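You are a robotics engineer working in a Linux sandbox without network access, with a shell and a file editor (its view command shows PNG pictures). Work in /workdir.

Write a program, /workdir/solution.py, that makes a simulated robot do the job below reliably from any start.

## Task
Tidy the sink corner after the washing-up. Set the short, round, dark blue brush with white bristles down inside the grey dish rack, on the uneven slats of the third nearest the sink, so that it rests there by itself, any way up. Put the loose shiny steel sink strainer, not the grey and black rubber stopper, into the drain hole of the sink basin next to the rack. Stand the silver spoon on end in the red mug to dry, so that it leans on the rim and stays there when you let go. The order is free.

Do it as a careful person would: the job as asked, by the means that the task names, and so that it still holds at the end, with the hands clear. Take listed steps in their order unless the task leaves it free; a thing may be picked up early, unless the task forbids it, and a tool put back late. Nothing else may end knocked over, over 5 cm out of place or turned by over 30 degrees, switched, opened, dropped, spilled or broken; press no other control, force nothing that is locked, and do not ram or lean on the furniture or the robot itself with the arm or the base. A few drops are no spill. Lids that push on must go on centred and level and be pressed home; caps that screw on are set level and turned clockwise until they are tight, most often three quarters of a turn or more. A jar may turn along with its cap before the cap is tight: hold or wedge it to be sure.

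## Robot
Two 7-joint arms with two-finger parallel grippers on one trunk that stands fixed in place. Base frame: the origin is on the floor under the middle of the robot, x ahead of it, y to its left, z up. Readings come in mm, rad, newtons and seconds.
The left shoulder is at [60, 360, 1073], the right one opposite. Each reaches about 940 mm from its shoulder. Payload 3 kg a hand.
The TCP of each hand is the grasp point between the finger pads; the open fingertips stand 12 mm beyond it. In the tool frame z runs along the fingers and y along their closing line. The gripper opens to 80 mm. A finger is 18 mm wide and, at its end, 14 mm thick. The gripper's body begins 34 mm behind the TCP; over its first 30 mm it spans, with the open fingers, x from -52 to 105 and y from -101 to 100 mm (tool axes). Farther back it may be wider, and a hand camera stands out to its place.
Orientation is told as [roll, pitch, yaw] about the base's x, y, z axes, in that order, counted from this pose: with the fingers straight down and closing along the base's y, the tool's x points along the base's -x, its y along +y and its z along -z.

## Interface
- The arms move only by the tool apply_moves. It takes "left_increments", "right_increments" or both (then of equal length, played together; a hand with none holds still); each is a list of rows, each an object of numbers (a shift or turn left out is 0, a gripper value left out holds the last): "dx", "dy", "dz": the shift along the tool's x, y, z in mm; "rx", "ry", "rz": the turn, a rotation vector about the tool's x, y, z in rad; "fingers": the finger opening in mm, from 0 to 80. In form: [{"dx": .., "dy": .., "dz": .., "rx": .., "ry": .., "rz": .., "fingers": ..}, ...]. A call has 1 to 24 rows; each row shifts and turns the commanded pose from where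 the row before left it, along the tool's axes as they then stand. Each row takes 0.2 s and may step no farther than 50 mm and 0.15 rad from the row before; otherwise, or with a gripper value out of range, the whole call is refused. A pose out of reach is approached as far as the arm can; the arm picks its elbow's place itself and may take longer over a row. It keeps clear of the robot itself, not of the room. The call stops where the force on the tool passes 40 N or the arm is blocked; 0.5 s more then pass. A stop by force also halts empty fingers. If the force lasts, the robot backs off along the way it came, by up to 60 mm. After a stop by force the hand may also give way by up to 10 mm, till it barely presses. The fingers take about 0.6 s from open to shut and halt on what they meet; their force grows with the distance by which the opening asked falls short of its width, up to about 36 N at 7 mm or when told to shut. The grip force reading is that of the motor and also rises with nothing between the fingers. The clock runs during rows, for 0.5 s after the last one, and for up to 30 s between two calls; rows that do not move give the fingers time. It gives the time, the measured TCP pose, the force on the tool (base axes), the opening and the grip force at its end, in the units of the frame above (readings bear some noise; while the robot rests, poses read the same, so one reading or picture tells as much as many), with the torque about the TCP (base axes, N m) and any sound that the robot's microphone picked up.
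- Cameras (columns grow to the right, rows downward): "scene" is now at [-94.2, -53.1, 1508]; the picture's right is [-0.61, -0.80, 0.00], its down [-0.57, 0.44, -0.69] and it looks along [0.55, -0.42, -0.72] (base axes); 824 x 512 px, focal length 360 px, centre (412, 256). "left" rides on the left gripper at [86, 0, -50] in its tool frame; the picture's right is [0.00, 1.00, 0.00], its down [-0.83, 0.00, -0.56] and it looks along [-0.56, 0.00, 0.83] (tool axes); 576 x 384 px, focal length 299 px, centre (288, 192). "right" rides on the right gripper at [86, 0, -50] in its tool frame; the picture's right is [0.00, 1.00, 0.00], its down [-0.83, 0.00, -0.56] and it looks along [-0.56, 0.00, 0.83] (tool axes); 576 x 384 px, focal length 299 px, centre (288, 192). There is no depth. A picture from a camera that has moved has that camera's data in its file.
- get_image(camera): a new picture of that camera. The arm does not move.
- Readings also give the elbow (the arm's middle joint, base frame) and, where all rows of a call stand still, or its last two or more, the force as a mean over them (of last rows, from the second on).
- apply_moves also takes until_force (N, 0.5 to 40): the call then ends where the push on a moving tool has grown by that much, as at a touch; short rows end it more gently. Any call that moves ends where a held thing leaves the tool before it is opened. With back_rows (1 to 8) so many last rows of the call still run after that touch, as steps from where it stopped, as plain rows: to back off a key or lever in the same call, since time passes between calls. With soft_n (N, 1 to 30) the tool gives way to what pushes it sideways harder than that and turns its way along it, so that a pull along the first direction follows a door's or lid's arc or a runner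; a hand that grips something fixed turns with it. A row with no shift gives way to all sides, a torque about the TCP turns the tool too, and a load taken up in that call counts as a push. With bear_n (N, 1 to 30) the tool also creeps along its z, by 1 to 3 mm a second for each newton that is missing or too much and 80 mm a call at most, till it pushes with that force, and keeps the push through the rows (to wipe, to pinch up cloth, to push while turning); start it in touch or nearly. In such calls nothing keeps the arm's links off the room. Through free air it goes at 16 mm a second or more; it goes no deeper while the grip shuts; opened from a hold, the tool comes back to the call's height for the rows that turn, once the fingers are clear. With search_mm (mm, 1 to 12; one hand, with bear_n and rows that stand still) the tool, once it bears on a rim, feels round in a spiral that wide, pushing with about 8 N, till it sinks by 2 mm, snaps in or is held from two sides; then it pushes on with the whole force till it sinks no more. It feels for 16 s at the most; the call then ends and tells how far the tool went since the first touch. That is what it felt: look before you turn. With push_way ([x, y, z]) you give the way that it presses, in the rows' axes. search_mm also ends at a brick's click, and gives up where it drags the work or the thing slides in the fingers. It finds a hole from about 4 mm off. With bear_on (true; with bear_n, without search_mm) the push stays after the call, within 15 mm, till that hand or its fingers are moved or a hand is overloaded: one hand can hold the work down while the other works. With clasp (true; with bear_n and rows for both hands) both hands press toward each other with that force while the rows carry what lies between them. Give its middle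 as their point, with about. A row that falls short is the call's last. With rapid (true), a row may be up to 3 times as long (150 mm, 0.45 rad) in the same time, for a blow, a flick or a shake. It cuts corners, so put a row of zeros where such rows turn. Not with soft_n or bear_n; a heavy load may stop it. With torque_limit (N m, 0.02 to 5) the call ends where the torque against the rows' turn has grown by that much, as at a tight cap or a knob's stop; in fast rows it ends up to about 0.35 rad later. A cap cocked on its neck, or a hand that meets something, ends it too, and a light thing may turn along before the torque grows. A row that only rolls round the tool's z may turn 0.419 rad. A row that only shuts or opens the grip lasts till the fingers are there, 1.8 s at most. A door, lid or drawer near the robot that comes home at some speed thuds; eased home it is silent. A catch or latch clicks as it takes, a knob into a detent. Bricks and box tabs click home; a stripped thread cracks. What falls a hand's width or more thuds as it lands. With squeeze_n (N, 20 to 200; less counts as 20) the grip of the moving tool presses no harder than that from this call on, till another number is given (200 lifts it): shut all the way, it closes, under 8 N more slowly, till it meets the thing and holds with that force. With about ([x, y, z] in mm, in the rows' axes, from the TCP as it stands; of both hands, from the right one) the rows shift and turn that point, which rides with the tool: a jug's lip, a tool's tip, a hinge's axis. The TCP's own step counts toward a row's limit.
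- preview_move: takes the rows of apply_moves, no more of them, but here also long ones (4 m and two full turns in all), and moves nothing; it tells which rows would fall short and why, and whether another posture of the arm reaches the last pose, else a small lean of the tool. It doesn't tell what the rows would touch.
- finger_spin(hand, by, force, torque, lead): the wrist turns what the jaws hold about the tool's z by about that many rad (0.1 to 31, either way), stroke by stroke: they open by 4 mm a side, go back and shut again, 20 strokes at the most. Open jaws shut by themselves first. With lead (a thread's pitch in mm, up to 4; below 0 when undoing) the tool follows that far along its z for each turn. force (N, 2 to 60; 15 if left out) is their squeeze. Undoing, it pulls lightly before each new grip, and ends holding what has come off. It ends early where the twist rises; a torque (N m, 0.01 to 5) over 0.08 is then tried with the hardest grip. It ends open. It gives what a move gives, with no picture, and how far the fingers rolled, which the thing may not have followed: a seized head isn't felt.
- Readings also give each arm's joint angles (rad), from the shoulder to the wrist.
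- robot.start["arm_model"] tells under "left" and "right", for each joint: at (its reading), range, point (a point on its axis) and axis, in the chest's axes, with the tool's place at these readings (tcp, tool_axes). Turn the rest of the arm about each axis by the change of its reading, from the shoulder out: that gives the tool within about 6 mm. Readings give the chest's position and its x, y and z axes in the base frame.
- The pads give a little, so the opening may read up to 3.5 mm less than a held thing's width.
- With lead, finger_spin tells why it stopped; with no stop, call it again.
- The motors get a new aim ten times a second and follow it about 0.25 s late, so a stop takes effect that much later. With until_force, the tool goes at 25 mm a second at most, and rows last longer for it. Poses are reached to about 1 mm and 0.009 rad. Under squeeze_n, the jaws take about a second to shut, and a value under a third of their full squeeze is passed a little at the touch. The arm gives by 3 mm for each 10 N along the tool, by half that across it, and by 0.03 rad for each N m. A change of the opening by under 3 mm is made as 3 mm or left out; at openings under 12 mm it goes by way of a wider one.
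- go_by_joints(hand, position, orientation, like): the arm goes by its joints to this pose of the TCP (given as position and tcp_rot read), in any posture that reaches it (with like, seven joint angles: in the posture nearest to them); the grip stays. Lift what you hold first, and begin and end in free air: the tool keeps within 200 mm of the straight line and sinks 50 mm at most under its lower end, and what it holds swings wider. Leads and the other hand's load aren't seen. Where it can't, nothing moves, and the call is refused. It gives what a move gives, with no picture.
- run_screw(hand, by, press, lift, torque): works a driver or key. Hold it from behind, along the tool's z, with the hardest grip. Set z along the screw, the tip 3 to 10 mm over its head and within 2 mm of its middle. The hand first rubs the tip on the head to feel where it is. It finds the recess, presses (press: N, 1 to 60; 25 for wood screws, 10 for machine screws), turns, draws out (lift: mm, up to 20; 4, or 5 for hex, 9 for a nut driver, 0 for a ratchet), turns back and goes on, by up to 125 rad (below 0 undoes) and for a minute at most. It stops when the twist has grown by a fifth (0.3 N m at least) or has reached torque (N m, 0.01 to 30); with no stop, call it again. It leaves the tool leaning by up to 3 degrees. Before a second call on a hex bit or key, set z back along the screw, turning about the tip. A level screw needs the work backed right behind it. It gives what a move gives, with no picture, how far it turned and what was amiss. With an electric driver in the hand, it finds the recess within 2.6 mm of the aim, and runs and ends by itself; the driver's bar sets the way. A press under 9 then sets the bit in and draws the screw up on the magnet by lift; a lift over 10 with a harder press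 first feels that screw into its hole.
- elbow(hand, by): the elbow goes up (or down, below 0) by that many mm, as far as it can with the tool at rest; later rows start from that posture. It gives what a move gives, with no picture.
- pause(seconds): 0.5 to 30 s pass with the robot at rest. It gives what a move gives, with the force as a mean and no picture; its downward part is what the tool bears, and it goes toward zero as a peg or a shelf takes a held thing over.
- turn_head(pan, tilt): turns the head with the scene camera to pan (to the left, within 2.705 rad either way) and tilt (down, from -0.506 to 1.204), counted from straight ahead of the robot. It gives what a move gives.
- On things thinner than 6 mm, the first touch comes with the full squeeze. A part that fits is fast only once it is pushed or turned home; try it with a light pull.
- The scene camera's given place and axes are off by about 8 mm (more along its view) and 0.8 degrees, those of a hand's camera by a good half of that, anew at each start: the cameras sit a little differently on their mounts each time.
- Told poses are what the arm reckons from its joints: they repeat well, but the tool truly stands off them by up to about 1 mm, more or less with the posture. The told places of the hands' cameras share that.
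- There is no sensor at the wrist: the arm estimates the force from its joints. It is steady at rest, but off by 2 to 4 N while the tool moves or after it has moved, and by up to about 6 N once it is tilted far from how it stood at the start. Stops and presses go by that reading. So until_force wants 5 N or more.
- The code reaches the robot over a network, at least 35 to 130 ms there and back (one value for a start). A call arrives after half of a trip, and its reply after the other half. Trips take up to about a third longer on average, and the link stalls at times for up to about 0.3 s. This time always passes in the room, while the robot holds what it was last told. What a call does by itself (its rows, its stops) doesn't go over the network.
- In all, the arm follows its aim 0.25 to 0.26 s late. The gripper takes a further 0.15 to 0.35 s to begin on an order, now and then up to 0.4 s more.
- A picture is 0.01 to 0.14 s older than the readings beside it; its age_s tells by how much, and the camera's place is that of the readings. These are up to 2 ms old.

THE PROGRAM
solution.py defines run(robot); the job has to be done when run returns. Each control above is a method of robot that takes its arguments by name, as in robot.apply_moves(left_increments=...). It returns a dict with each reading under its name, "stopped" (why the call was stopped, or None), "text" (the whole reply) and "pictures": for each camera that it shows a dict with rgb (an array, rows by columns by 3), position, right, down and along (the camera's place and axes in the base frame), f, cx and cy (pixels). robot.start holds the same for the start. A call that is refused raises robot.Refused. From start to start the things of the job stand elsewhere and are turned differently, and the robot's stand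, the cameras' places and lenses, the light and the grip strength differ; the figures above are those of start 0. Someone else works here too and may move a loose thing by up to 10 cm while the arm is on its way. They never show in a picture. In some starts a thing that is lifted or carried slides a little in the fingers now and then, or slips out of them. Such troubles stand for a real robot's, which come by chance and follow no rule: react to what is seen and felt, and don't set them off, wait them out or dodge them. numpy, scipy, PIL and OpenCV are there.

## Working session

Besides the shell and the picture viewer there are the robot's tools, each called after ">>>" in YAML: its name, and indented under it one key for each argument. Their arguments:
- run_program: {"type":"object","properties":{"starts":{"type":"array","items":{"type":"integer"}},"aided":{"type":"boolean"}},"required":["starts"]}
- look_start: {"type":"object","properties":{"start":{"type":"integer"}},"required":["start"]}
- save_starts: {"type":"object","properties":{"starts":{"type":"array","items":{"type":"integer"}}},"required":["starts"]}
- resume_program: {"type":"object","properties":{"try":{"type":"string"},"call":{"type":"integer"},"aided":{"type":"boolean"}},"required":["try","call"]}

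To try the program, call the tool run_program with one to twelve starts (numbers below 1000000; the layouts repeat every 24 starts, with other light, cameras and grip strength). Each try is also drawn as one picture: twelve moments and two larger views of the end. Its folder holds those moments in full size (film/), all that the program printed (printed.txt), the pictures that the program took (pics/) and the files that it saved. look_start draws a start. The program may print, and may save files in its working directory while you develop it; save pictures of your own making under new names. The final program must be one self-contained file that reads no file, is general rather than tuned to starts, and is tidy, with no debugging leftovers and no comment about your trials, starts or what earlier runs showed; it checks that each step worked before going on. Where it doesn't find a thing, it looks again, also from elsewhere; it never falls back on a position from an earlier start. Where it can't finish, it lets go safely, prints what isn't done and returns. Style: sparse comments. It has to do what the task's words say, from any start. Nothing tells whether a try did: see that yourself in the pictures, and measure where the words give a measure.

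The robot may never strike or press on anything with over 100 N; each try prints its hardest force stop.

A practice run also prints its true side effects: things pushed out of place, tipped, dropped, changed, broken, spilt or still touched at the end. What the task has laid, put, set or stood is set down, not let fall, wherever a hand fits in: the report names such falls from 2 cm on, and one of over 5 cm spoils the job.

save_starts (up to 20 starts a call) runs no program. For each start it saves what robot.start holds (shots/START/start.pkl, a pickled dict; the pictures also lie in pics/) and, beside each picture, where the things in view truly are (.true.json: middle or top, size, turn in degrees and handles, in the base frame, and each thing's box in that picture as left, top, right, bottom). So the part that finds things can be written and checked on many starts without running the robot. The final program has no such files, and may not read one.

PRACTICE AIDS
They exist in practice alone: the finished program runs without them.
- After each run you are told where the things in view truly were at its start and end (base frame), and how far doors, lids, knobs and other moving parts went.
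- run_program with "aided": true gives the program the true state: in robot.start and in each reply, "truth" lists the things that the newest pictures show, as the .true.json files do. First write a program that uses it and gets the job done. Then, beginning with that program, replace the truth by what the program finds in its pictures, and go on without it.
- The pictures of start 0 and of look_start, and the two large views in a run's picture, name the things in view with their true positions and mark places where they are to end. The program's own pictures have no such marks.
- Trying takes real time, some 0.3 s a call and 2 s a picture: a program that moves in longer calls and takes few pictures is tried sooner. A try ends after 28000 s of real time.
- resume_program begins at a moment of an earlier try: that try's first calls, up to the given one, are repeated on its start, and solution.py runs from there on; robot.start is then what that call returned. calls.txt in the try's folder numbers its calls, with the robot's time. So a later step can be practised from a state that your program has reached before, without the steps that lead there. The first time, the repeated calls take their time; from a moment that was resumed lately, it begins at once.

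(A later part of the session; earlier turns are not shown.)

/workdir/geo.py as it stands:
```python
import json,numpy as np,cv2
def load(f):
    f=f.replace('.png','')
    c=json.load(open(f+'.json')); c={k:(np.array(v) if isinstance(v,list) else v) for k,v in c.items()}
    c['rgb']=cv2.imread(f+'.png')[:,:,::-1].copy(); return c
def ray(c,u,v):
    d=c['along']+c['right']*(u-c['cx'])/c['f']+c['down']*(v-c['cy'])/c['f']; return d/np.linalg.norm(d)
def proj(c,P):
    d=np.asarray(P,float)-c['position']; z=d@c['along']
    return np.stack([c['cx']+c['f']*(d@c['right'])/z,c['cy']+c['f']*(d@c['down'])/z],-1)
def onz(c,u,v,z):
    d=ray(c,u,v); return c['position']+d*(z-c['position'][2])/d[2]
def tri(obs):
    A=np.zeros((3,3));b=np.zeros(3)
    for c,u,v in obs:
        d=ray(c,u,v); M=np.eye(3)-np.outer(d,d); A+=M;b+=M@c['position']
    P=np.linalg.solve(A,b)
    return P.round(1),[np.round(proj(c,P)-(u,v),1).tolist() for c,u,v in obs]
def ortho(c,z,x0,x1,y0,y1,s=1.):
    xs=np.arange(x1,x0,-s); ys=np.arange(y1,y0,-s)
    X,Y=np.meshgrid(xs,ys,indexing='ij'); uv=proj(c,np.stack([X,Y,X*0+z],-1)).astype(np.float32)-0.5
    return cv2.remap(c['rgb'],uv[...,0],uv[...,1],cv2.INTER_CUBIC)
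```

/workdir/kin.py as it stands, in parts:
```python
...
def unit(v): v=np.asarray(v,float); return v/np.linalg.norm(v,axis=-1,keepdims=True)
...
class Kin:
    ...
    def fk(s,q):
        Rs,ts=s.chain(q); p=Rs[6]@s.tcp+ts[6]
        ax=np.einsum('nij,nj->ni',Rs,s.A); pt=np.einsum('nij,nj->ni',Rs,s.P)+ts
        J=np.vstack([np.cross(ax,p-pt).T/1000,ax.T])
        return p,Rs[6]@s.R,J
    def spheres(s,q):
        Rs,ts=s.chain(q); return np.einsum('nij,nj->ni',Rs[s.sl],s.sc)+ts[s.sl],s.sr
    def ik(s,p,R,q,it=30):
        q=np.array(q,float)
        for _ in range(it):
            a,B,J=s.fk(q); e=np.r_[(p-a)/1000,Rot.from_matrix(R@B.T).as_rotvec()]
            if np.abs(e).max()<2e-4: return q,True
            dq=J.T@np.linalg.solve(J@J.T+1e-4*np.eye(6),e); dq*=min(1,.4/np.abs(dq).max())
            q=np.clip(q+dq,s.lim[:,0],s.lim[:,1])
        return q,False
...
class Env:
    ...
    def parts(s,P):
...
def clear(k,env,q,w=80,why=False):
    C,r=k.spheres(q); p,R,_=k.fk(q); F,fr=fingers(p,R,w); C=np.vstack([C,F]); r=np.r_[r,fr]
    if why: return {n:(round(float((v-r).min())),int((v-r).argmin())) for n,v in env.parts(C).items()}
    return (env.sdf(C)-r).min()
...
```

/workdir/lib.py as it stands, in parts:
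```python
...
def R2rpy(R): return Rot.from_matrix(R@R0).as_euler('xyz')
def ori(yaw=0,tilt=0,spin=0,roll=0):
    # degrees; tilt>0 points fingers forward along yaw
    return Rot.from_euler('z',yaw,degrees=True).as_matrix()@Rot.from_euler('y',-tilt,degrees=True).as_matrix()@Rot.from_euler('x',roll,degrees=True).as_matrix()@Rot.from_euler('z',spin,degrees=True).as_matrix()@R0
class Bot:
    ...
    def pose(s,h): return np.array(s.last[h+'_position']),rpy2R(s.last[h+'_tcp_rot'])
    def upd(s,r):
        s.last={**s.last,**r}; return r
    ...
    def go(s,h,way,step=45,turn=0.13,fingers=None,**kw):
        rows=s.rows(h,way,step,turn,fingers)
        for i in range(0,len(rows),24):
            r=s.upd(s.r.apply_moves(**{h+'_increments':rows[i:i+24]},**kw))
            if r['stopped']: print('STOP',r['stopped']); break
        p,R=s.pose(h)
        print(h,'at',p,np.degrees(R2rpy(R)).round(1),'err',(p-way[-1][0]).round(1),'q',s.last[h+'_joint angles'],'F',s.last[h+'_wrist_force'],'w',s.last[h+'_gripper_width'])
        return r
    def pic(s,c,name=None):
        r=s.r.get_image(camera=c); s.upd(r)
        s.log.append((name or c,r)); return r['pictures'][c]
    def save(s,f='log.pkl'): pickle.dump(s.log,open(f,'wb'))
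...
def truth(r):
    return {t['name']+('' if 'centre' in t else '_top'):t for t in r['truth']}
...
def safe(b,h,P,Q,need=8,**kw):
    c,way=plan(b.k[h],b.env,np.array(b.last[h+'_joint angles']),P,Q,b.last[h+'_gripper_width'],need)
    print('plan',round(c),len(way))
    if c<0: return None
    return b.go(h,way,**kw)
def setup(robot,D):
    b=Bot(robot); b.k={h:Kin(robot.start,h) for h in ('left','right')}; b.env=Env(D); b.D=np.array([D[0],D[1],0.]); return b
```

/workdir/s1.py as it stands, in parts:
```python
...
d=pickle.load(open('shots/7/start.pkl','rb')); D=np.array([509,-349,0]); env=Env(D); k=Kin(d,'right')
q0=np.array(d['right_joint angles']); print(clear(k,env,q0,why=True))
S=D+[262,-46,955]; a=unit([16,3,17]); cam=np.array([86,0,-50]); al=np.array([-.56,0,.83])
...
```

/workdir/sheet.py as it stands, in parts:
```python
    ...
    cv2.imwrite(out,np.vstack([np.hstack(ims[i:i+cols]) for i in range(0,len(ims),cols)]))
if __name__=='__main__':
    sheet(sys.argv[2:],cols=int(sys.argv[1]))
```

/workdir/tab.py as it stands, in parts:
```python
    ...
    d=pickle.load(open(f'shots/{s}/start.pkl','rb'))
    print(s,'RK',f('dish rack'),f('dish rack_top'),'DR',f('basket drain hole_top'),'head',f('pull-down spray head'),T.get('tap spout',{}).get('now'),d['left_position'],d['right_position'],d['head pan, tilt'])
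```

View /tmp/a.png

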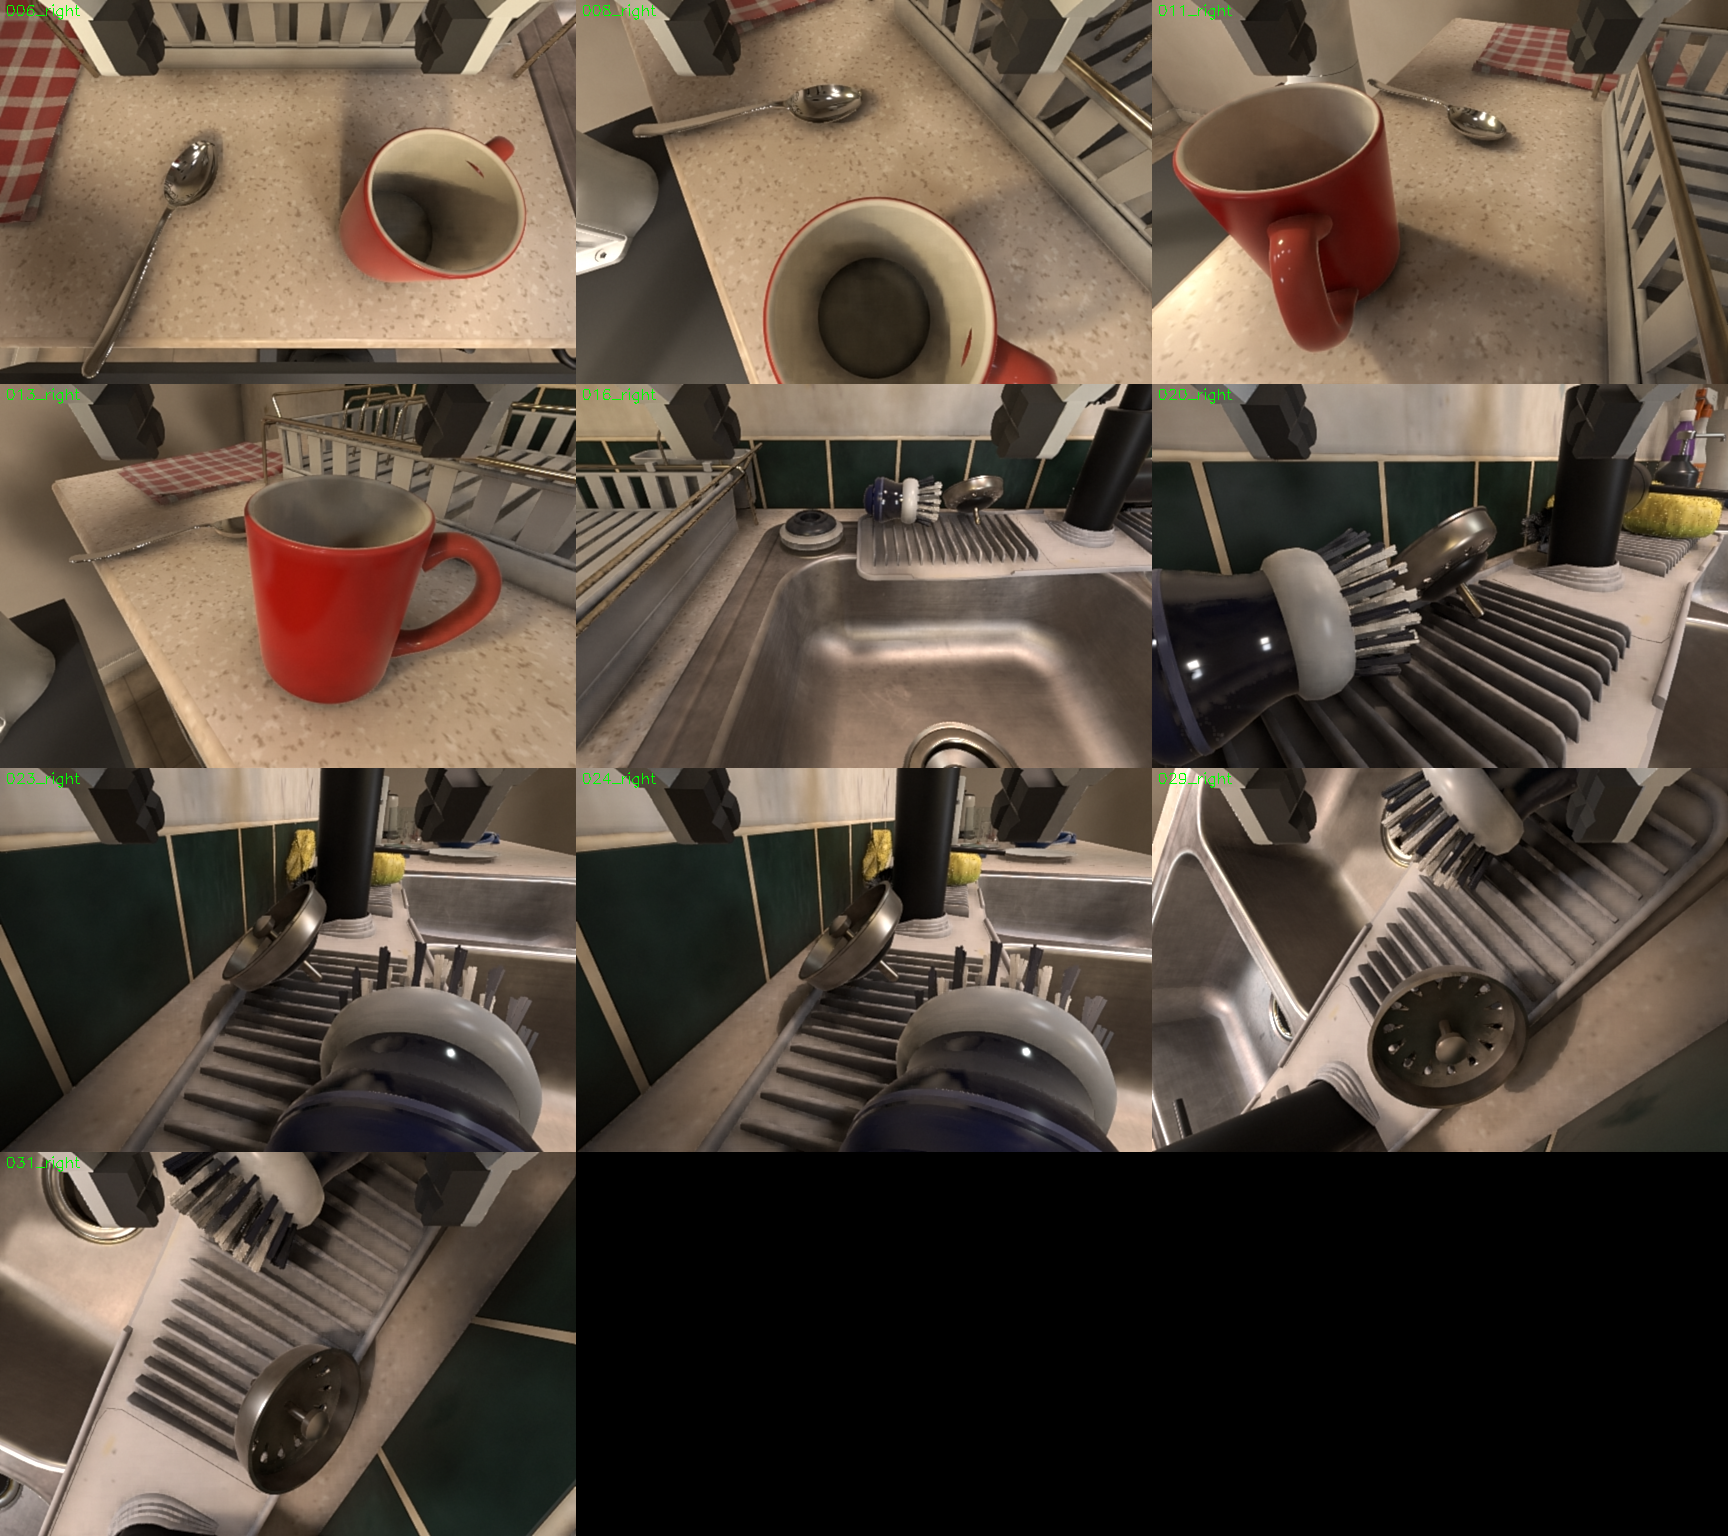

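```bash
cd /workdir; cat > cal.py <<'E'
import numpy as np,cv2,itertools
from geo import *
from scipy.optimize import least_squares
from scipy.spatial.transform import Rotation as Rot
def fix(c,x):
    A=np.array([c['right'],c['down'],c['along']]).T; U,_,V=np.linalg.svd(A); A=U@V
    B=A@Rot.from_rotvec(x[3:6]/1000).as_matrix()
    return {**c,'position':c['position']+A@x[:3],'right':B[:,0],'down':B[:,1],'along':B[:,2]}
def rays(c,uv):
    d=c['along']+np.outer(uv[:,0]-c['cx'],c['right'])/c['f']+np.outer(uv[:,1]-c['cy'],c['down'])/c['f']; return d/np.linalg.norm(d,axis=1)[:,None]
def plane(c,uv,z):
    d=rays(c,uv); return c['position']+d*((z-c['position'][2])/d[:,2])[:,None]
def calib(P,mid,z=910,half=160):
    s=.8; O=[]
    for c in P:
        o=ortho(c,z,mid[0]-half,mid[0]+half,mid[1]-half,mid[1]+half,s); g=cv2.cvtColor(o,cv2.COLOR_RGB2GRAY).astype(np.float32)
        ok=cv2.erode((g>0).astype(np.uint8),np.ones((15,15)))
        O.append((np.clip((cv2.GaussianBlur(g,(0,0),1)+5)/(cv2.GaussianBlur(g,(0,0),5)+5)-1,-.08,.08),ok))
    M=[]; w=20; r=20; n=O[0][0].shape[0]
    W=lambda i,j:np.array([mid[0]+half-i*s,mid[1]+half-j*s,z])
    for a,b in itertools.combinations(range(len(P)),2):
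        m=[]
        for i in range(w+r,n-w-r,24):
            for j in range(w+r,n-w-r,24):
                if not O[a][1][i-w:i+w+1,j-w:j+w+1].all() or not O[b][1][i,j]: continue
                S=cv2.matchTemplate(O[b][0][i-w-r:i+w+r+1,j-w-r:j+w+r+1],O[a][0][i-w:i+w+1,j-w:j+w+1],cv2.TM_CCOEFF_NORMED)
                u,v=np.unravel_index(S.argmax(),S.shape)
                if S[u,v]<.6 or not(0<u<2*r and 0<v<2*r): continue
                T=S.copy(); T[max(u-4,0):u+5,max(v-4,0):v+5]=0
                if T.max()>.7*S[u,v]: continue
                sub=lambda l,c,h:.5*(l-h)/(l-2*c+h)
                m.append((proj(P[a],W(i,j)),proj(P[b],W(i+u-r+sub(*S[u-1:u+2,v]),j+v-r+sub(*S[u,v-1:v+2])))))
        if m: M.append((a,b,np.array(m)))
    def res(x):
        Q=[fix(c,x) for c in P]
        return np.concatenate([(plane(Q[a],m[:,0],x[6])-plane(Q[b],m[:,1],x[6]))[:,:2].ravel() for a,b,m in M]+[x[:3]/5*.5,x[3:6]/8*.5])
    o=least_squares(res,np.r_[np.zeros(6),z],loss='soft_l1',f_scale=.5)
    print([(a,b,len(m)) for a,b,m in M],'med res',np.median(np.abs(res(np.r_[np.zeros(6),z]))).round(2),np.median(np.abs(o.fun)).round(2),o.x.round(2))
    return o.x
if __name__=='__main__':
    P=[load(f'runs/005_start7/pics/{n}_right') for n in ('006','008','011','013')]
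    x=calib(P,(339,131)); np.save('/tmp/x7.npy',x)
    calib(P[:3],(339,131));calib(P[1:],(339,131));calib(P[:2],(339,131))
    P=[load(f'runs/004_start7/pics/{n}_left') for n in ('025','027','030')]
    calib(P,(300,230))
E
time python3 cal.py; python3 - <<'E'
import pickle
for n,r in pickle.load(open('runs/005_start7/log.pkl','rb')):
    print([(t['name'],t['centre'],t['yaw'],t.get('handles')) for t in r['truth'] if t['name'] in('palm brush','basket strainer')])
print(r.keys(), r['text'])
E
```

```text
[(0, 1, 87), (0, 2, 69), (0, 3, 29), (1, 2, 60), (1, 3, 20), (2, 3, 8)] med res 4.17 0.07 [ 1.3700e+00 -3.5200e+00  5.3400e+00  4.7100e+00  6.4000e-01  7.7700e+00
  9.0929e+02]
[(0, 1, 87), (0, 2, 69), (1, 2, 60)] med res 4.45 0.06 [ 8.300e-01 -3.340e+00  4.750e+00  4.390e+00  2.530e+00  4.680e+00
  9.098e+02]
[(0, 1, 60), (0, 2, 20), (1, 2, 8)] med res 3.61 0.05 [  1.06  -3.51   6.12   4.85   2.86   4.07 909.16]
[(0, 1, 87)] med res 1.57 0.05 [-3.0000e-02 -1.3000e+00 -5.1000e-01  3.7000e+00  3.8500e+00  2.3000e+00
  9.1572e+02]
[(0, 1, 53), (0, 2, 44), (1, 2, 44)] med res 3.84 0.13 [-5.5400e+00  5.0000e-01 -1.9700e+00 -1.1100e+00  5.1500e+00  1.5300e+00
  9.0884e+02]
[('palm brush', [767.0, -301.0, 958.0], -6.0, None), ('basket strainer', [771.0, -395.0, 951.0], -89.0, [[787.0, -392.0, 968.0]])]
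[('palm brush', [767.0, -301.0, 958.0], -6.0, None), ('basket strainer', [771.0, -395.0, 951.0], -89.0, [[787.0, -392.0, 968.0]])]
[('palm brush', [767.0, -301.0, 958.0], -6.0, None), ('basket strainer', [771.0, -395.0, 951.0], -89.0, [[787.0, -392.0, 968.0]])]
[('palm brush', [767.0, -301.0, 958.0], -6.0, None), ('basket strainer', [771.0, -395.0, 951.0], -89.0, [[787.0, -392.0, 968.0]])]
[('palm brush', [767.0, -301.0, 958.0], -6.0, None), ('basket strainer', [771.0, -395.0, 951.0], -89.0, [[787.0, -392.0, 968.0]])]
[('palm brush', [767.0, -301.0, 958.0], -6.0, None), ('basket strainer', [771.0, -395.0, 951.0], -89.0, [[787.0, -392.0, 968.0]])]
[('palm brush', [706.0, -296.0, 958.0], 170.0, None), ('basket strainer', [769.0, -393.0, 951.0], -88.0, [[785.0, -389.0, 968.0]])]
[('palm brush', [706.0, -296.0, 958.0], 170.0, None), ('basket strainer', [769.0, -393.0, 951.0], -88.0, [[785.0, -389.0, 968.0]])]
[('palm brush', [706.0, -296.0, 958.0], 170.0, None), ('basket strainer', [769.0, -393.0, 951.0], -88.0, [[785.0, -389.0, 968.0]])]
[('palm brush', [706.0, -296.0, 958.0], 170.0, None), ('basket strainer', [769.0, -393.0, 951.0], -88.0, [[785.0, -389.0, 968.0]])]
dict_keys(['stopped', 'text', 'taken', 'truth', 'pictures']) taken
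real	0m1.880s
user	0m1.886s
sys	0m0.145s
```

```bash
cd /workdir; cat > ov.py <<'E'
from cal import *
from kin import unit
def circ(C,a,h,r,n=60):
    u=unit(np.cross(a,[0.01,0.02,1])); v=np.cross(a,u); t=np.linspace(0,2*np.pi,n)[:,None]
    return C+a*h+r*(u*np.cos(t)+v*np.sin(t))
def crop(c,C,curves,half=55,size=560,g=.6):
    uv=proj(c,C); z=(C-c['position'])@c['along']; s=size/(2*half*c['f']/z)
    M=np.array([[-s,0,size/2+s*(uv[0]-.5)],[0,-s,size/2+s*(uv[1]-.5)]])
    im=cv2.warpAffine((255*(c['rgb'][:,:,::-1]/255.)**g).astype(np.uint8),M,(size,size),flags=cv2.INTER_CUBIC)
    for P in curves:
        for p in (proj(c,P)-.5)@M[:,:2].T+M[:,2]: cv2.circle(im,(int(round(p[0])),int(round(p[1]))),1,(0,255,0),-1)
    return im
if __name__=='__main__':
    x=np.load('/tmp/x7.npy')
    A=(np.array([769,-393,951.]),unit([16,3.6,16.9])); B=(np.array([771,-395,951.]),unit([16,3,16.9]))
    ims=[]
    for f,(C,a) in [('005_start7/pics/023',A),('005_start7/pics/029',A),('005_start7/pics/031',A),('005_start7/pics/020',B),('004_start7/pics/020',B),('005_start7/pics/016',B)]:
        c=fix(load(f'runs/{f}_right'),x)
        ims.append(crop(c,C,[circ(C,a,h,r,n) for h,r,n in [(16,38.5,70),(4,36,50),(-7,22,30),(23.5,7,16),(28,0,2),(-28,2,8)]]))
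    cv2.imwrite('/tmp/a.png',np.vstack([np.hstack(ims[:3]),np.hstack(ims[3:])]))
E
python3 ov.py
```

```text
(no output)
```

View /tmp/a.png

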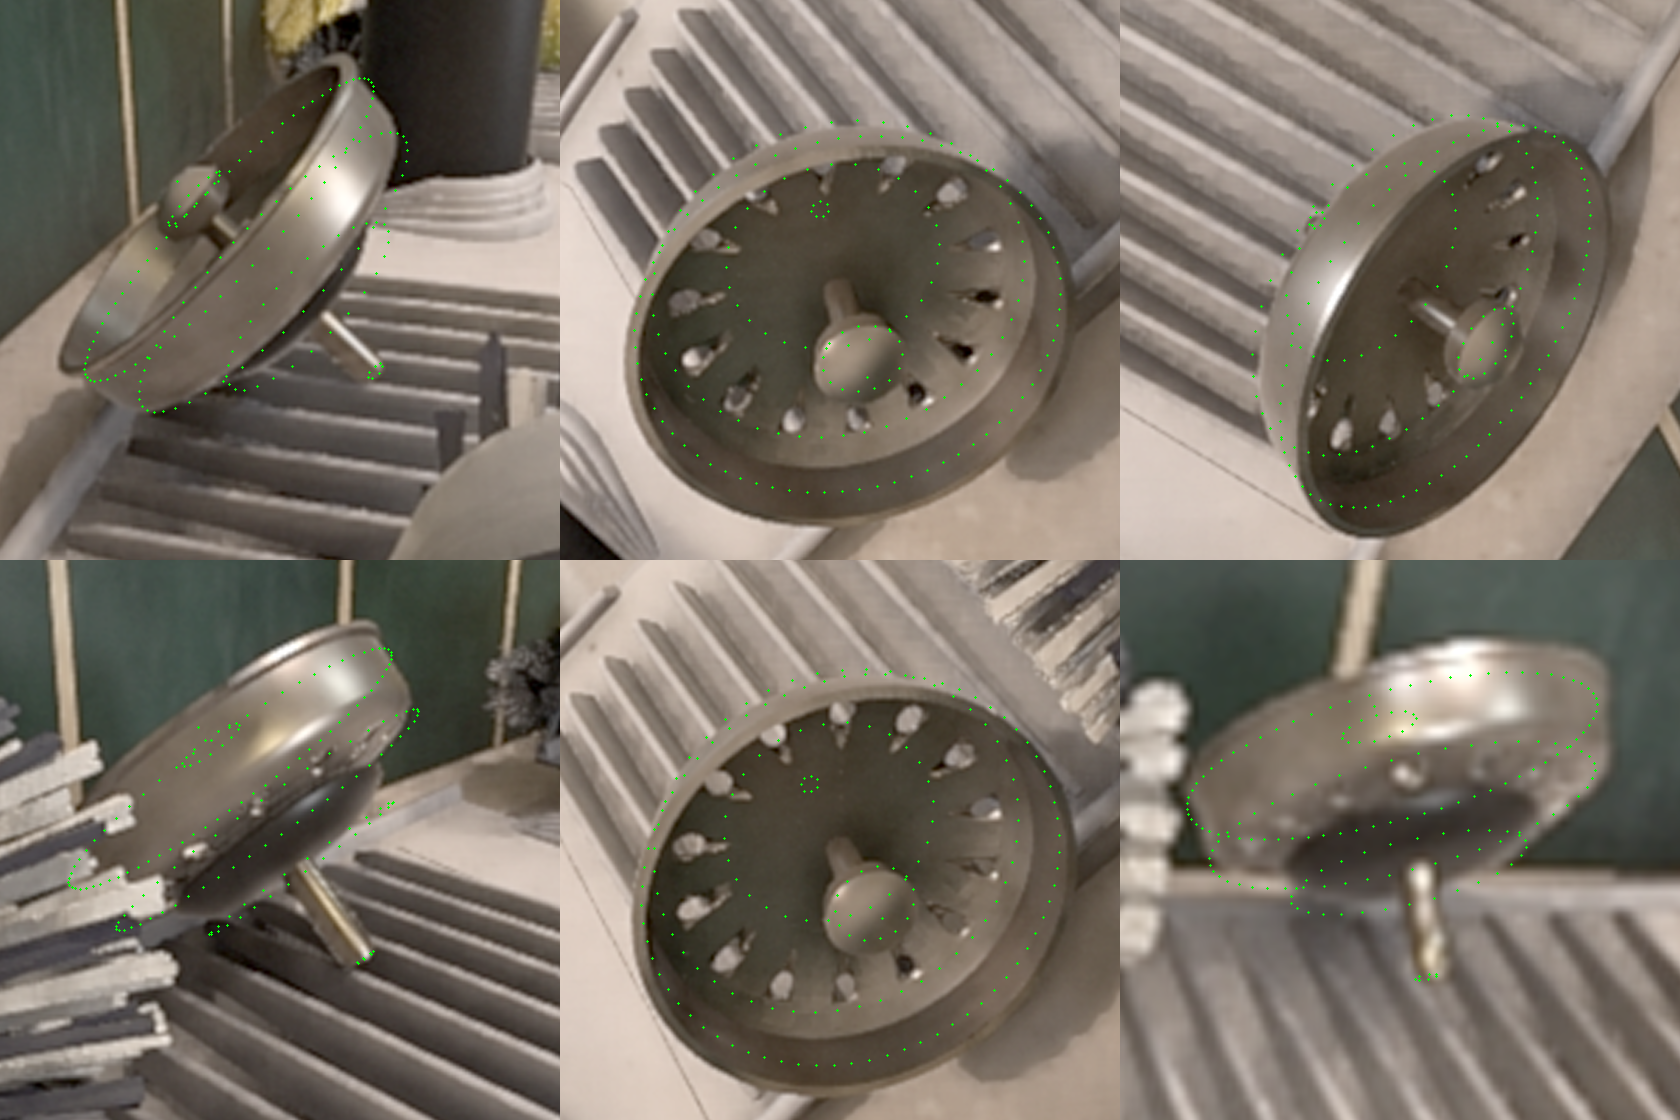

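```bash
cd /workdir; cat > s2.py <<'E'
import pickle,itertools,time
from kin import *; from lib import *
from scipy.optimize import minimize
d=pickle.load(open('shots/7/start.pkl','rb')); k=Kin(d,'right')
a=unit([16,3,16.9]); rng=np.random.default_rng(0)
for D in [(509,-349),(509,-449),(509,-599),(559,-199),(559,-399),(559,-549),(609,-349),(659,-299),(659,-399)]:
  D=np.array([*D,0]); env=Env(D); K=D+[278,-43,968]
  for side in (1,-1):
    def eq(q):
        p,R,_=k.fk(q); return np.r_[(p+R@[0,0,5]-K)/100]
    def ineq(q):
        C,r=k.spheres(q); p,R,_=k.fk(q); P=env.parts(C)
        return np.r_[np.concatenate([(P[n]-r-10)/100 for n in ('tap','wall','mat','handle','plug')]),.15-abs(R[:,1]@a),side*(R[:,0]@a)]
    best=None
    for i in range(4):
        q,ok=k.ik(K+[0,0,0],ori(-40,35,rng.normal(0,20)+(0 if side<0 else 180)),[0,.5,.1,1.2,0,1.5,0 if side<0 else -2.5])
        lim=k.lim+[.08,-.08]; lim[3,0]=.62; lim[1,0]=.05
        o=minimize(lambda q:k.fk(q)[1][:,2]@a,q,constraints=[dict(type='eq',fun=eq),dict(type='ineq',fun=ineq)],bounds=lim,method='SLSQP',options=dict(maxiter=80))
        if o.success and (best is None or o.fun<best.fun): best=o
    if best is None: print(D,side,'none'); continue
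    p,R,_=k.fk(best.x); z=R[:,2]
    print(D,'cam high' if side>0 else 'cam low','beta',round(np.degrees(np.arccos(-best.fun))),'yaw',round(np.degrees(np.arctan2(z[1],z[0]))),'tilt',round(np.degrees(np.arccos(-z[2]))),best.x.round(2),{n:v for n,v in clear(k,env,best.x,20,True).items() if v[0]<15})
E
time python3 s2.py
```

```text
[ 509 -349    0] 1 none
[ 509 -349    0] cam low beta 58 yaw -65 tilt 31 [-0.12  0.57  0.21  1.59 -0.79  0.93  0.91] {'wall': (10, 22), 'tap': (10, 15)}
[ 509 -449    0] cam high beta 81 yaw -35 tilt 46 [ 0.71  0.81 -0.9   1.88  0.76  0.08 -3.45] {'wall': (10, 35)}
[ 509 -449    0] cam low beta 57 yaw -48 tilt 21 [ 0.4   0.65 -0.65  1.64  0.2   0.68  0.01] {'wall': (10, 22), 'tap': (10, 15)}
[ 509 -599    0] cam high beta 81 yaw -35 tilt 46 [ 0.1   0.69 -0.49  1.78  0.28 -0.02 -3.36] {'wall': (10, 35)}
[ 509 -599    0] cam low beta 57 yaw -48 tilt 21 [-0.2   0.67 -0.19  1.47 -0.1   0.69 -0.03] {'wall': (10, 22), 'tap': (12, 15)}
[ 559 -199    0] 1 none
[ 559 -199    0] cam low beta 58 yaw -65 tilt 31 [ 0.28  0.84 -0.03  1.12 -0.57  1.14  0.89] {'wall': (10, 22), 'tap': (10, 15)}
[ 559 -399    0] cam high beta 81 yaw -35 tilt 46 [ 0.71  0.91 -0.91  1.7   0.53  0.18 -3.14] {'wall': (10, 35), 'tap': (10, 16)}
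[ 559 -399    0] cam low beta 57 yaw -48 tilt 21 [ 0.49  0.86 -0.77  1.38  0.39  0.83  0.01] {'wall': (10, 22), 'tap': (10, 15)}
[ 559 -549    0] cam high beta 81 yaw -35 tilt 46 [ 0.25  0.82 -0.62  1.61  0.35  0.1  -3.27] {'wall': (10, 35)}
[ 559 -549    0] cam low beta 57 yaw -48 tilt 21 [-0.06  0.81 -0.29  1.24  0.    0.8   0.01] {'wall': (10, 22), 'tap': (10, 15)}
[ 609 -349    0] cam high beta 81 yaw -35 tilt 46 [ 0.8   1.25 -1.18  1.4   0.95  0.47 -3.22] {'wall': (10, 35), 'tap': (13, 16)}
[ 609 -349    0] cam low beta 57 yaw -53 tilt 23 [ 0.46  1.11 -0.87  0.97  0.49  1.05  0.14] {'wall': (10, 22), 'tap': (10, 15)}
[ 659 -299    0] cam high beta 81 yaw -37 tilt 47 [ 0.7   1.61 -1.59  0.99  1.27  0.81 -3.04] {'wall': (10, 35), 'tap': (10, 15)}
[ 659 -299    0] cam low beta 73 yaw -51 tilt 43 [ 0.49  1.65 -1.84  0.62  1.28  1.14  0.03] {'tap': (10, 15)}
[ 659 -399    0] cam high beta 81 yaw -35 tilt 46 [ 0.54  1.33 -1.15  1.06  0.88  0.55 -3.15] {'wall': (10, 35), 'tap': (11, 16)}
[ 659 -399    0] cam low beta 68 yaw -49 tilt 36 [ 0.36  1.51 -1.51  0.62  1.09  1.07 -0.16] {'tap': (10, 15)}
real	0m11.770s
user	0m17.223s
sys	0m0.052s
```

```bash
cd /workdir; cat > solution.py <<'E'
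import sys,os
sys.path.insert(0,'/workdir')
from lib import *
def run(robot):
    T=truth(robot.start); b=setup(robot,T['basket drain hole_top']['top']); D=b.D
    b.go('right',[((400,-330,1230),ori(0,0))])
    b.go('left',[((420,300,1230),ori(0,0))])
    cam=np.array([86,0,-50]); al=np.array([-.56,0,.83])
    S=D+(-170,560,910)
    for yaw,tilt,d in [(0,-15,290),(-60,-10,290),(-110,0,290),(-50,15,300)]:
        R=ori(yaw,tilt); safe(b,'left',S-R@(cam+al*d),R); b.pic('left')
    b.go('left',[((420,110,1230),ori(-90,56))])
    b.go('right',[((420,-90,1080),ori(0,0))]); b.pic('left'); b.log.append(('pose',b.pose('right')))
    b.go('right',[((420,-70,1080),ori(90,0))]); b.pic('left'); b.log.append(('pose',b.pose('right')))
    b.go('right',[((420,-10,1100),ori(-90,0))],fingers=30); b.pic('left'); b.log.append(('pose',b.pose('right')))
    b.go('right',[((420,-250,1200),ori(0,0))],fingers=80)
    b.go('left',[((420,300,1230),ori(0,0))])
    k=b.k['right']
    for q in ([0.5,-.3,-.6,2.1,0,1.3,0],[0.6,-.1,-.9,2.2,0.3,1.1,-.3],[0.6,.2,-1.1,2.3,0.6,0.8,-.3],[0.,-.7,0,2.3,0,1.5,-2.5],[0.,-.7,0,2.3,0,1.5,0]):
        p,R,_=k.fk(q); t=b.last['t']; print('clear',clear(k,b.env,q))
        try:
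            r=b.upd(robot.go_by_joints(hand='right',position=list(map(float,p)),orientation=list(map(float,R2rpy(R))),like=q))
            print(q,r['right_joint angles'],r['t']-t,np.round(r['right_position']-p,1),r['stopped'],r['text'][:100].replace('\n',' | '))
        except robot.Refused as e: print('refused',e)
    r=b.upd(robot.elbow(hand='right',by=-50)); print(r['text'])
    print(robot.preview_move(right_increments=[dict(dx=-700)]))
    b.save()
E
```

```text
(no output)
```

>>> run_program:
  starts: [4]
  aided: true

```text
start 4: the program ran to its end; ended at 49 s after 27 calls; force stops 0; side effects: none; picture: runs/006_start4/film.png
truly, at the start (base frame, mm): palm brush middle [917.0, -252.0, 958.0], turned -6.0 degrees; dish rack top [769.0, 64.0, 941.0], turned -90.0 degrees; basket strainer middle [921.0, -345.0, 951.0], turned -89.0 degrees; basket drain hole top [659.0, -299.0, 728.0], turned -90.0 degrees; spoon middle [484.0, 241.0, 919.0], turned 117.0 degrees; pull-down spray head middle [736.0, -319.0, 1147.0], slid to -0.0 (shut 0.0, open 75.0); mug middle [413.0, 7.0, 957.0], turned -68.0 degrees; dish rack middle [789.0, 164.0, 979.0], turned -90.0 degrees
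truly, at the end (base frame, mm): palm brush middle [917.0, -252.0, 958.0], turned -6.0 degrees; dish rack top [769.0, 64.0, 941.0], turned -90.0 degrees; basket strainer middle [921.0, -345.0, 951.0], turned -89.0 degrees; basket drain hole top [659.0, -299.0, 728.0], turned -90.0 degrees; spoon middle [484.0, 241.0, 919.0], turned 117.0 degrees; pull-down spray head middle [736.0, -319.0, 1147.0], slid to -0.0 (shut 0.0, open 75.0); mug middle [413.0, 7.0, 957.0], turned -68.0 degrees; tea towel middle [581.0, 475.0, 913.0], its own corners [[455.0, 565.0, 911.0], [453.0, 559.0, 913.0], [463.0, 560.0, 914.0], [464.0, 563.0, 916.0]], 26% lying open; tap spout middle [841.0, -421.0, 1252.0], turned to -45.1 degrees (shut -45.0, open 48.0)
truly, parts that move: pull-down spray head slides from 0 (shut) to 75 (open) mm: -0 at the start, -0 to -0 on the way, -0 at the end; tap spout turns from -45 (shut) to 48 (open) degrees: -45.1 at the start, -45.1 to -45.1 on the way, -45.1 at the end; tap lever turns from 0 (shut) to 42 (open) degrees: -0 at the start, -0 to -0 on the way, -0 at the end; tap heat knob turns from 0 (shut) to 90 (open) degrees: -0 at the start, -0 to -0 on the way, -0 at the end
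force: 0.2
left_joint angles: [0.103, -0.606, 0.047, 2.241, 0.024, 1.504, 0.138]
left_elbow: [-52.0, 367.9, 1380.0]
right_position: [402.4, -359.9, 1235.8]
right_tcp_rot: [-0.002, -0.042, 0.0]
right_wrist_force: [-0.1, -1.5, 2.3]
right_torque: [0.19, 0.06, 0.01]
right_gripper_width: 79.6
right_gripper_force: 0.0
right_joint angles: [0.948, -0.915, -0.574, 2.269, -0.471, 1.651, 0.513]
right_elbow: [-24.9, -554.9, 1321.1]
chest position: [0.2, -0.1, 1073.0]
chest axes: [[1.0, 0.0001, -0.0001], [-0.0001, 1.0, 0.0001], [0.0001, -0.0001, 1.0]]
head pan, tilt: [0.108, 0.728]
{'stopped': None, 'text': 'right hand would fall short: row 1 (row 1: the arm is stretched; short by 336.0 mm and 0.0 rad; no clear posture reaches the last pose from here)', 'right hand would fall short': 'row 1 (row 1: the arm is stretched; short by 336.0 mm and 0.0 rad; no clear posture reaches the last pose from here)', 'truth': [{'name': 'palm brush', 'centre': [917.0, -252.0, 958.0], 'size': [59.0, 59.0, 83.0], 'yaw': -6.0, 'tilt': 90, 'foot_top_z': [921.0, 994.0]}, {'name': 'dish rack', 'top': [769.0, 64.0, 941.0], 'size': [150.0, 280.0], 'yaw': -90.0}, {'name': 'basket strainer', 'centre': [921.0, -345.0, 951.0], 'size': [78.0, 76.0, 56.0], 'yaw': -89.0, 'tilt': 44, 'foot_top_z': [900.0, 1003.0], 'handles': [[937.0, -342.0, 968.0]]}, {'name': 'basket drain hole', 'top': [659.0, -299.0, 728.0], 'size': [84.0, 84.0], 'yaw': -90.0}, {'name': 'spoon', 'centre': [484.0, 241.0, 919.0], 'size': [189.0, 39.0, 18.0], 'yaw': 117.0, 'tilt': 0, 'foot_top_z': [910.0, 928.0], 'handles': [[496.0, 218.0, 918.0]]}, {'name': 'pull-down spray head', 'centre': [736.0, -319.0, 1147.0], 'handles': [[738.0, -321.0, 1161.0]], 'moves': 'slides', 'axis': [-0.15, 0.12, -0.98], 'now': -0.0, 'shut_open': [0.0, 75.0]}, {'name':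 'mug', 'centre': [413.0, 7.0, 957.0], 'size': [116.0, 78.0, 95.0], 'yaw': -68.0, 'tilt': 0, 'foot_top_z': [910.0, 1005.0], 'handles': [[432.0, -43.0, 965.0]]}, {'name': 'tea towel', 'centre': [581.0, 475.0, 913.0], 'corners': [[706.0, 384.0, 911.0], [706.0, 560.0, 919.0], [455.0, 565.0, 911.0], [457.0, 386.0, 911.0]], 'top_z': 925.0, 'own_corners': [[455.0, 565.0, 911.0], [453.0, 559.0, 913.0], [463.0, 560.0, 914.0], [464.0, 563.0, 916.0]], 'lies_open': 0.26}, {'name': 'tap spout', 'centre': [841.0, -421.0, 1252.0], 'handles': [[749.0, -330.0, 1235.0]], 'moves': 'turns', 'axis': [0.0, 0.03, 1.0], 'pivot': [902.0, -488.0, 1070.0], 'now': -45.1, 'shut_open': [-45.0, 48.0]}], 'pictures': {}}
```

```bash
cd /workdir; grep -A12 -m1 '^clear' runs/006_start4/printed.txt | cut -c1-260; ls runs/006_start4/pics/*.png; python3 - <<'E'
import pickle
from cal import *
from lib import *
L=pickle.load(open('runs/006_start4/log.pkl','rb'))
P=[r['pictures']['left'] for n,r in L if n=='left']; poses=[r for n,r in L if n=='pose']
x=calib(P[:4],(659-170,-299+560))
ims=[]
for c,(p,R),pl in zip(P[4:],poses,'xyy'):
    c=fix(c,x); s=.3; W=240; a=np.arange(-W/2,W/2,s); z=np.arange(-150,30,s)
    A,Z=np.meshgrid(a,z); Q=np.stack([A,A*0,Z],-1) if pl=='x' else np.stack([A*0,A,Z],-1)
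    uv=(proj(c,p+Q@R.T)-.5).astype(np.float32); im=cv2.remap((255*(c['rgb'][:,:,::-1]/255.)**.6).astype(np.uint8),uv[...,0],uv[...,1],cv2.INTER_CUBIC)
    for v in range(-120,120,20): j=int((v+W/2)/s); cv2.line(im,(j,0),(j,999),(0,200,0),1); cv2.putText(im,str(v),(j,10),0,.4,(0,255,255))
    for v in range(-140,30,20): j=int((v+150)/s); cv2.line(im,(0,j),(999,j),(0,200,0),1); cv2.putText(im,str(v),(0,j),0,.4,(0,255,255))
    ims.append(im); print(R.T@(c['position']-p))
cv2.imwrite('/tmp/a.png',np.vstack([np.hstack(ims[:2]),np.hstack([ims[2],ims[2]*0])]))
E
```

```text
clear 145.55160139435412
[0.5, -0.3, -0.6, 2.1, 0, 1.3, 0] [0.492, -0.298, -0.595, 2.1, 0.003, 1.299, 0.0] 5.600000000000001 [ 0.4 -0.7  0.1] None t: 36.2 | left_position: [420.1, 299.7, 1229.8] | left_tcp_rot: [0.001, 0.0, -0.002] | left_wrist_force: [
clear 108.23809503342864
[0.6, -0.1, -0.9, 2.2, 0.3, 1.1, -0.3] [0.466, -0.086, -0.771, 2.199, 0.321, 1.105, -0.314] 1.1999999999999957 [-0.4 -0.7 -0.1] None t: 37.4 | left_position: [420.1, 299.7, 1229.9] | left_tcp_rot: [0.001, 0.0, -0.002] | left_wrist_force: [
clear 9.53211620554896
[0.6, 0.2, -1.1, 2.3, 0.6, 0.8, -0.3] [0.552, 0.185, -1.049, 2.3, 0.576, 0.792, -0.278] 1.2000000000000028 [ 0.1  0.3 -0.5] None t: 38.6 | left_position: [420.3, 299.8, 1229.7] | left_tcp_rot: [0.001, 0.0, -0.002] | left_wrist_force: [
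clear 255.92986499308614
[0.0, -0.7, 0, 2.3, 0, 1.5, -2.5] [-0.016, -0.7, 0.01, 2.3, 0.007, 1.497, -2.503] 3.799999999999997 [ 0.4 -0.2  0.3] None t: 42.4 | left_position: [420.0, 299.7, 1229.8] | left_tcp_rot: [0.001, 0.0, -0.002] | left_wrist_force: [
clear 269.1835135439902
[0.0, -0.7, 0, 2.3, 0, 1.5, 0] [-0.002, -0.698, 0.002, 2.299, -0.002, 1.501, -0.003] 4.100000000000001 [ 0.  -0.3 -0.1] None t: 46.5 | left_position: [420.1, 299.6, 1229.8] | left_tcp_rot: [0.001, 0.0, -0.002] | left_wrist_force: [
t: 48.4
left_position: [420.2, 299.7, 1229.8]
left_tcp_rot: [0.001, 0.0, -0.002]
runs/006_start4/pics/000_left.png
runs/006_start4/pics/000_right.png
runs/006_start4/pics/000_scene.png
runs/006_start4/pics/004_left.png
runs/006_start4/pics/007_left.png
runs/006_start4/pics/009_left.png
runs/006_start4/pics/011_left.png
runs/006_start4/pics/015_left.png
runs/006_start4/pics/018_left.png
runs/006_start4/pics/022_left.png
[(0, 1, 117), (0, 2, 91), (0, 3, 109), (1, 2, 98), (1, 3, 107), (2, 3, 97)] med res 3.34 0.16 [ 1.6400e+00 -3.1000e-01  1.6630e+01  6.5100e+00  9.7600e+00 -5.0000e-02
  9.0898e+02]
[ 1.05207989e-01  2.74236110e+02 -1.07448118e+02]
[-252.573511     -3.29766616 -104.84412453]
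[193.34012812  -1.0683667  -86.57917594]
```

View /tmp/a.png

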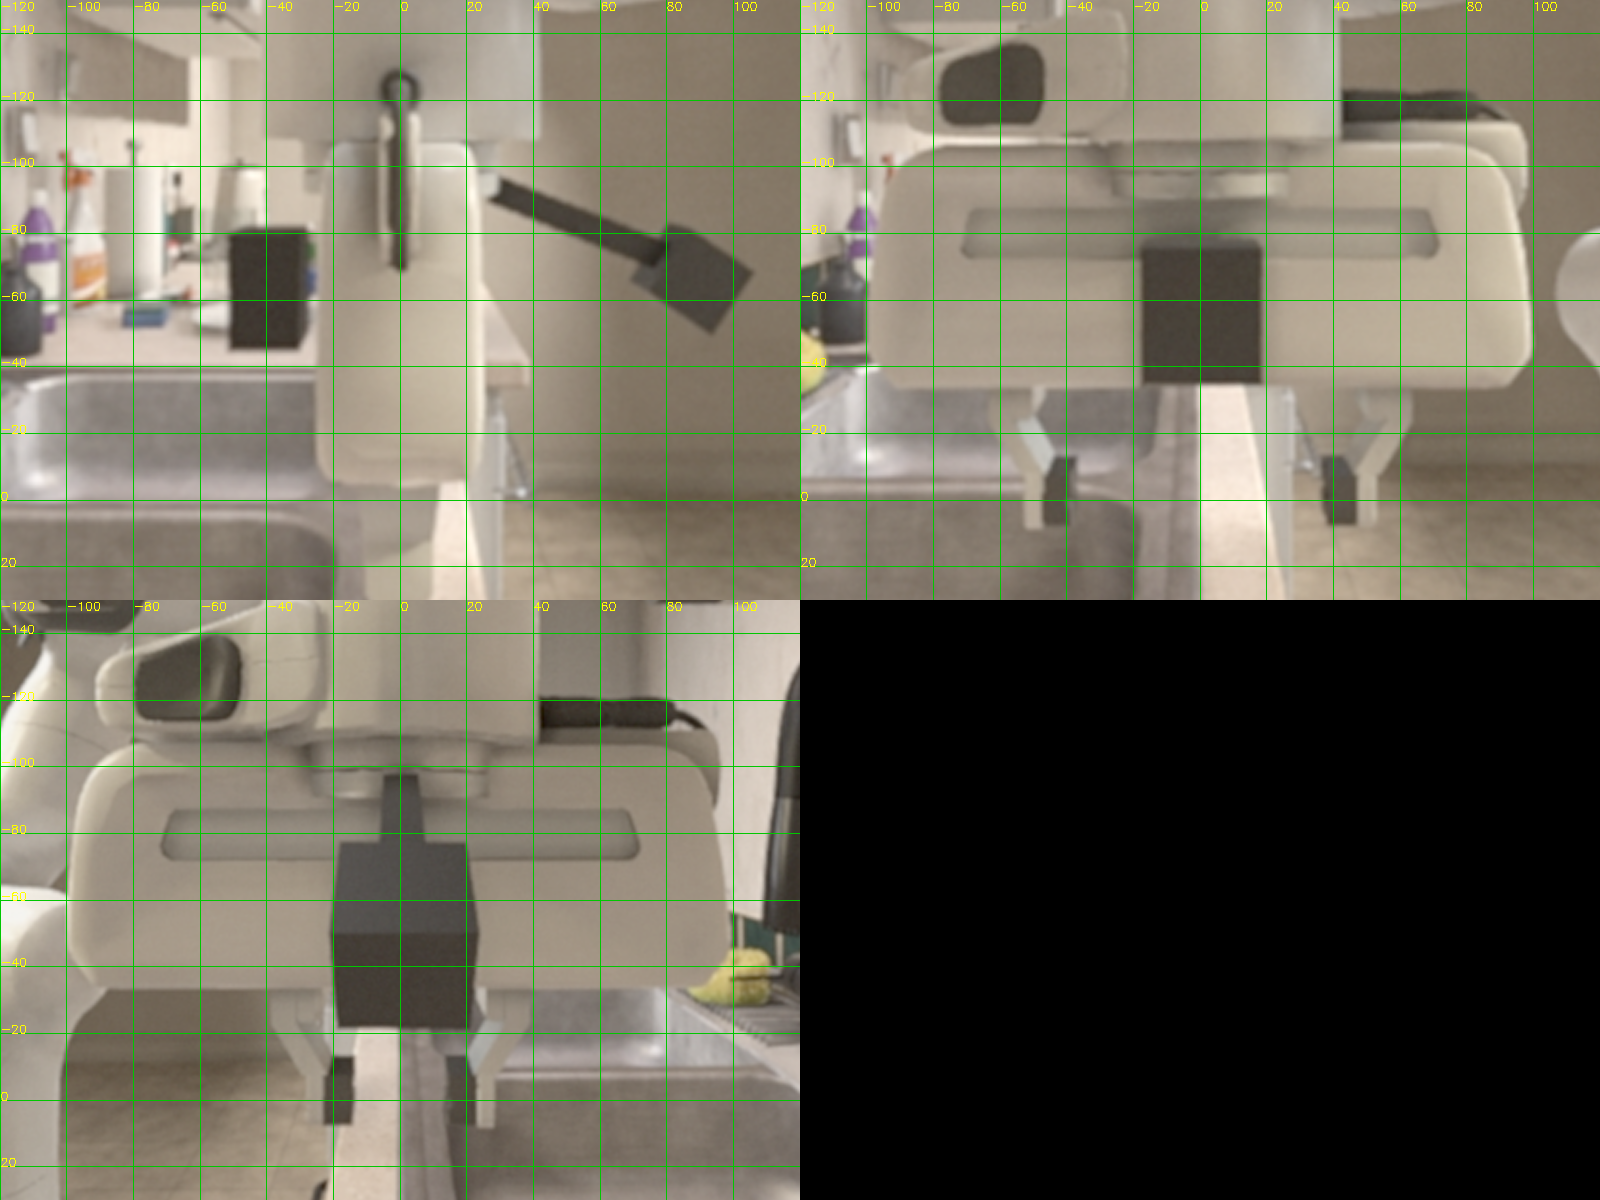

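```bash
cd /workdir; cat > m1.py <<'E'
from ov import *
x=np.load('/tmp/x7.npy'); D=np.array([509,-349,0.])
C={n:fix(load(f'runs/005_start7/pics/{n}_right'),x) for n in ('006','008','011','013','016','020','023','029','031')}
pos={'006':0,'008':1,'011':2,'013':3,'016':4,'020':5,'023':6,'029':8,'031':9}
def o(n,X,Y): i=pos[n]; return (C[n],576-(X-576*(i%3))-.5,384-(Y-384*(i//3))-.5)
for name,obs in [('grout top a',[o('016',970,441),o('020',1382,462),o('023',165,836)]),('grout bot a',[o('023',191,982),o('031',477,1322)]),('grout top b',[o('016',1042,441),o('020',1501,460)])]:
    P,e=tri(obs); print(name,P-D,e)
for n,X,Y in [('023',191,982),('023',72,1088),('031',477,1322),('031',381,1447),('016',830,509)]: print(onz(*o(n,X,Y),910)-D)
E={n:fix(load(f'runs/004_start7/pics/{n}_right'),x) for n in ('005','007','009','011','014')}
ims=[]
z=np.array([0,0,1.])
for n in ('005','007','009'):
    ims.append(crop(E[n],D+[0,0,740],[circ(D,z,h,r,n) for h,r,n in [(746,56,70),(745,42,50),(728,39,40),(718,20,30),(705,18,20)]],half=75))
B=np.array([767,-301,958.]); a=unit([-.1,-1,0])
prof=[(-47,15),(-32,29),(-15,22),(0,24),(8,28),(16,24),(41,29)]
ims.append(crop(C['016'],B,[circ(B,a,h,r,30) for h,r in prof],half=70))
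ims.append(crop(C['020'],B,[circ(B,a,h,r,30) for h,r in prof],half=70))
ims.append(crop(fix(load('runs/004_start7/pics/020_right'),x),B,[circ(B,a,h,r,30) for h,r in prof],half=70))
cv2.imwrite('/tmp/a.png',np.vstack([np.hstack(ims[:3]),np.hstack(ims[3:])]))
E
python3 m1.py
```

```text
grout top a [ 343.1  -53.7 1015.6] [[-0.7, 1.4], [2.4, -1.3], [-2.7, -1.6]]
grout bot a [294.   34.6 974.6] [[31.7, 15.9], [35.4, 9.0]]
grout top b [ 292.6 -131.5 1020.2] [[-0.1, -2.9], [1.5, 4.4]]
[343.24162212 -53.06839737 910.        ]
[344.64253818  51.87068558 910.        ]
[348.53799181  53.07860438 910.        ]
[344.23065897 -53.28986771 910.        ]
[342.07944814 158.58751581 910.        ]
```

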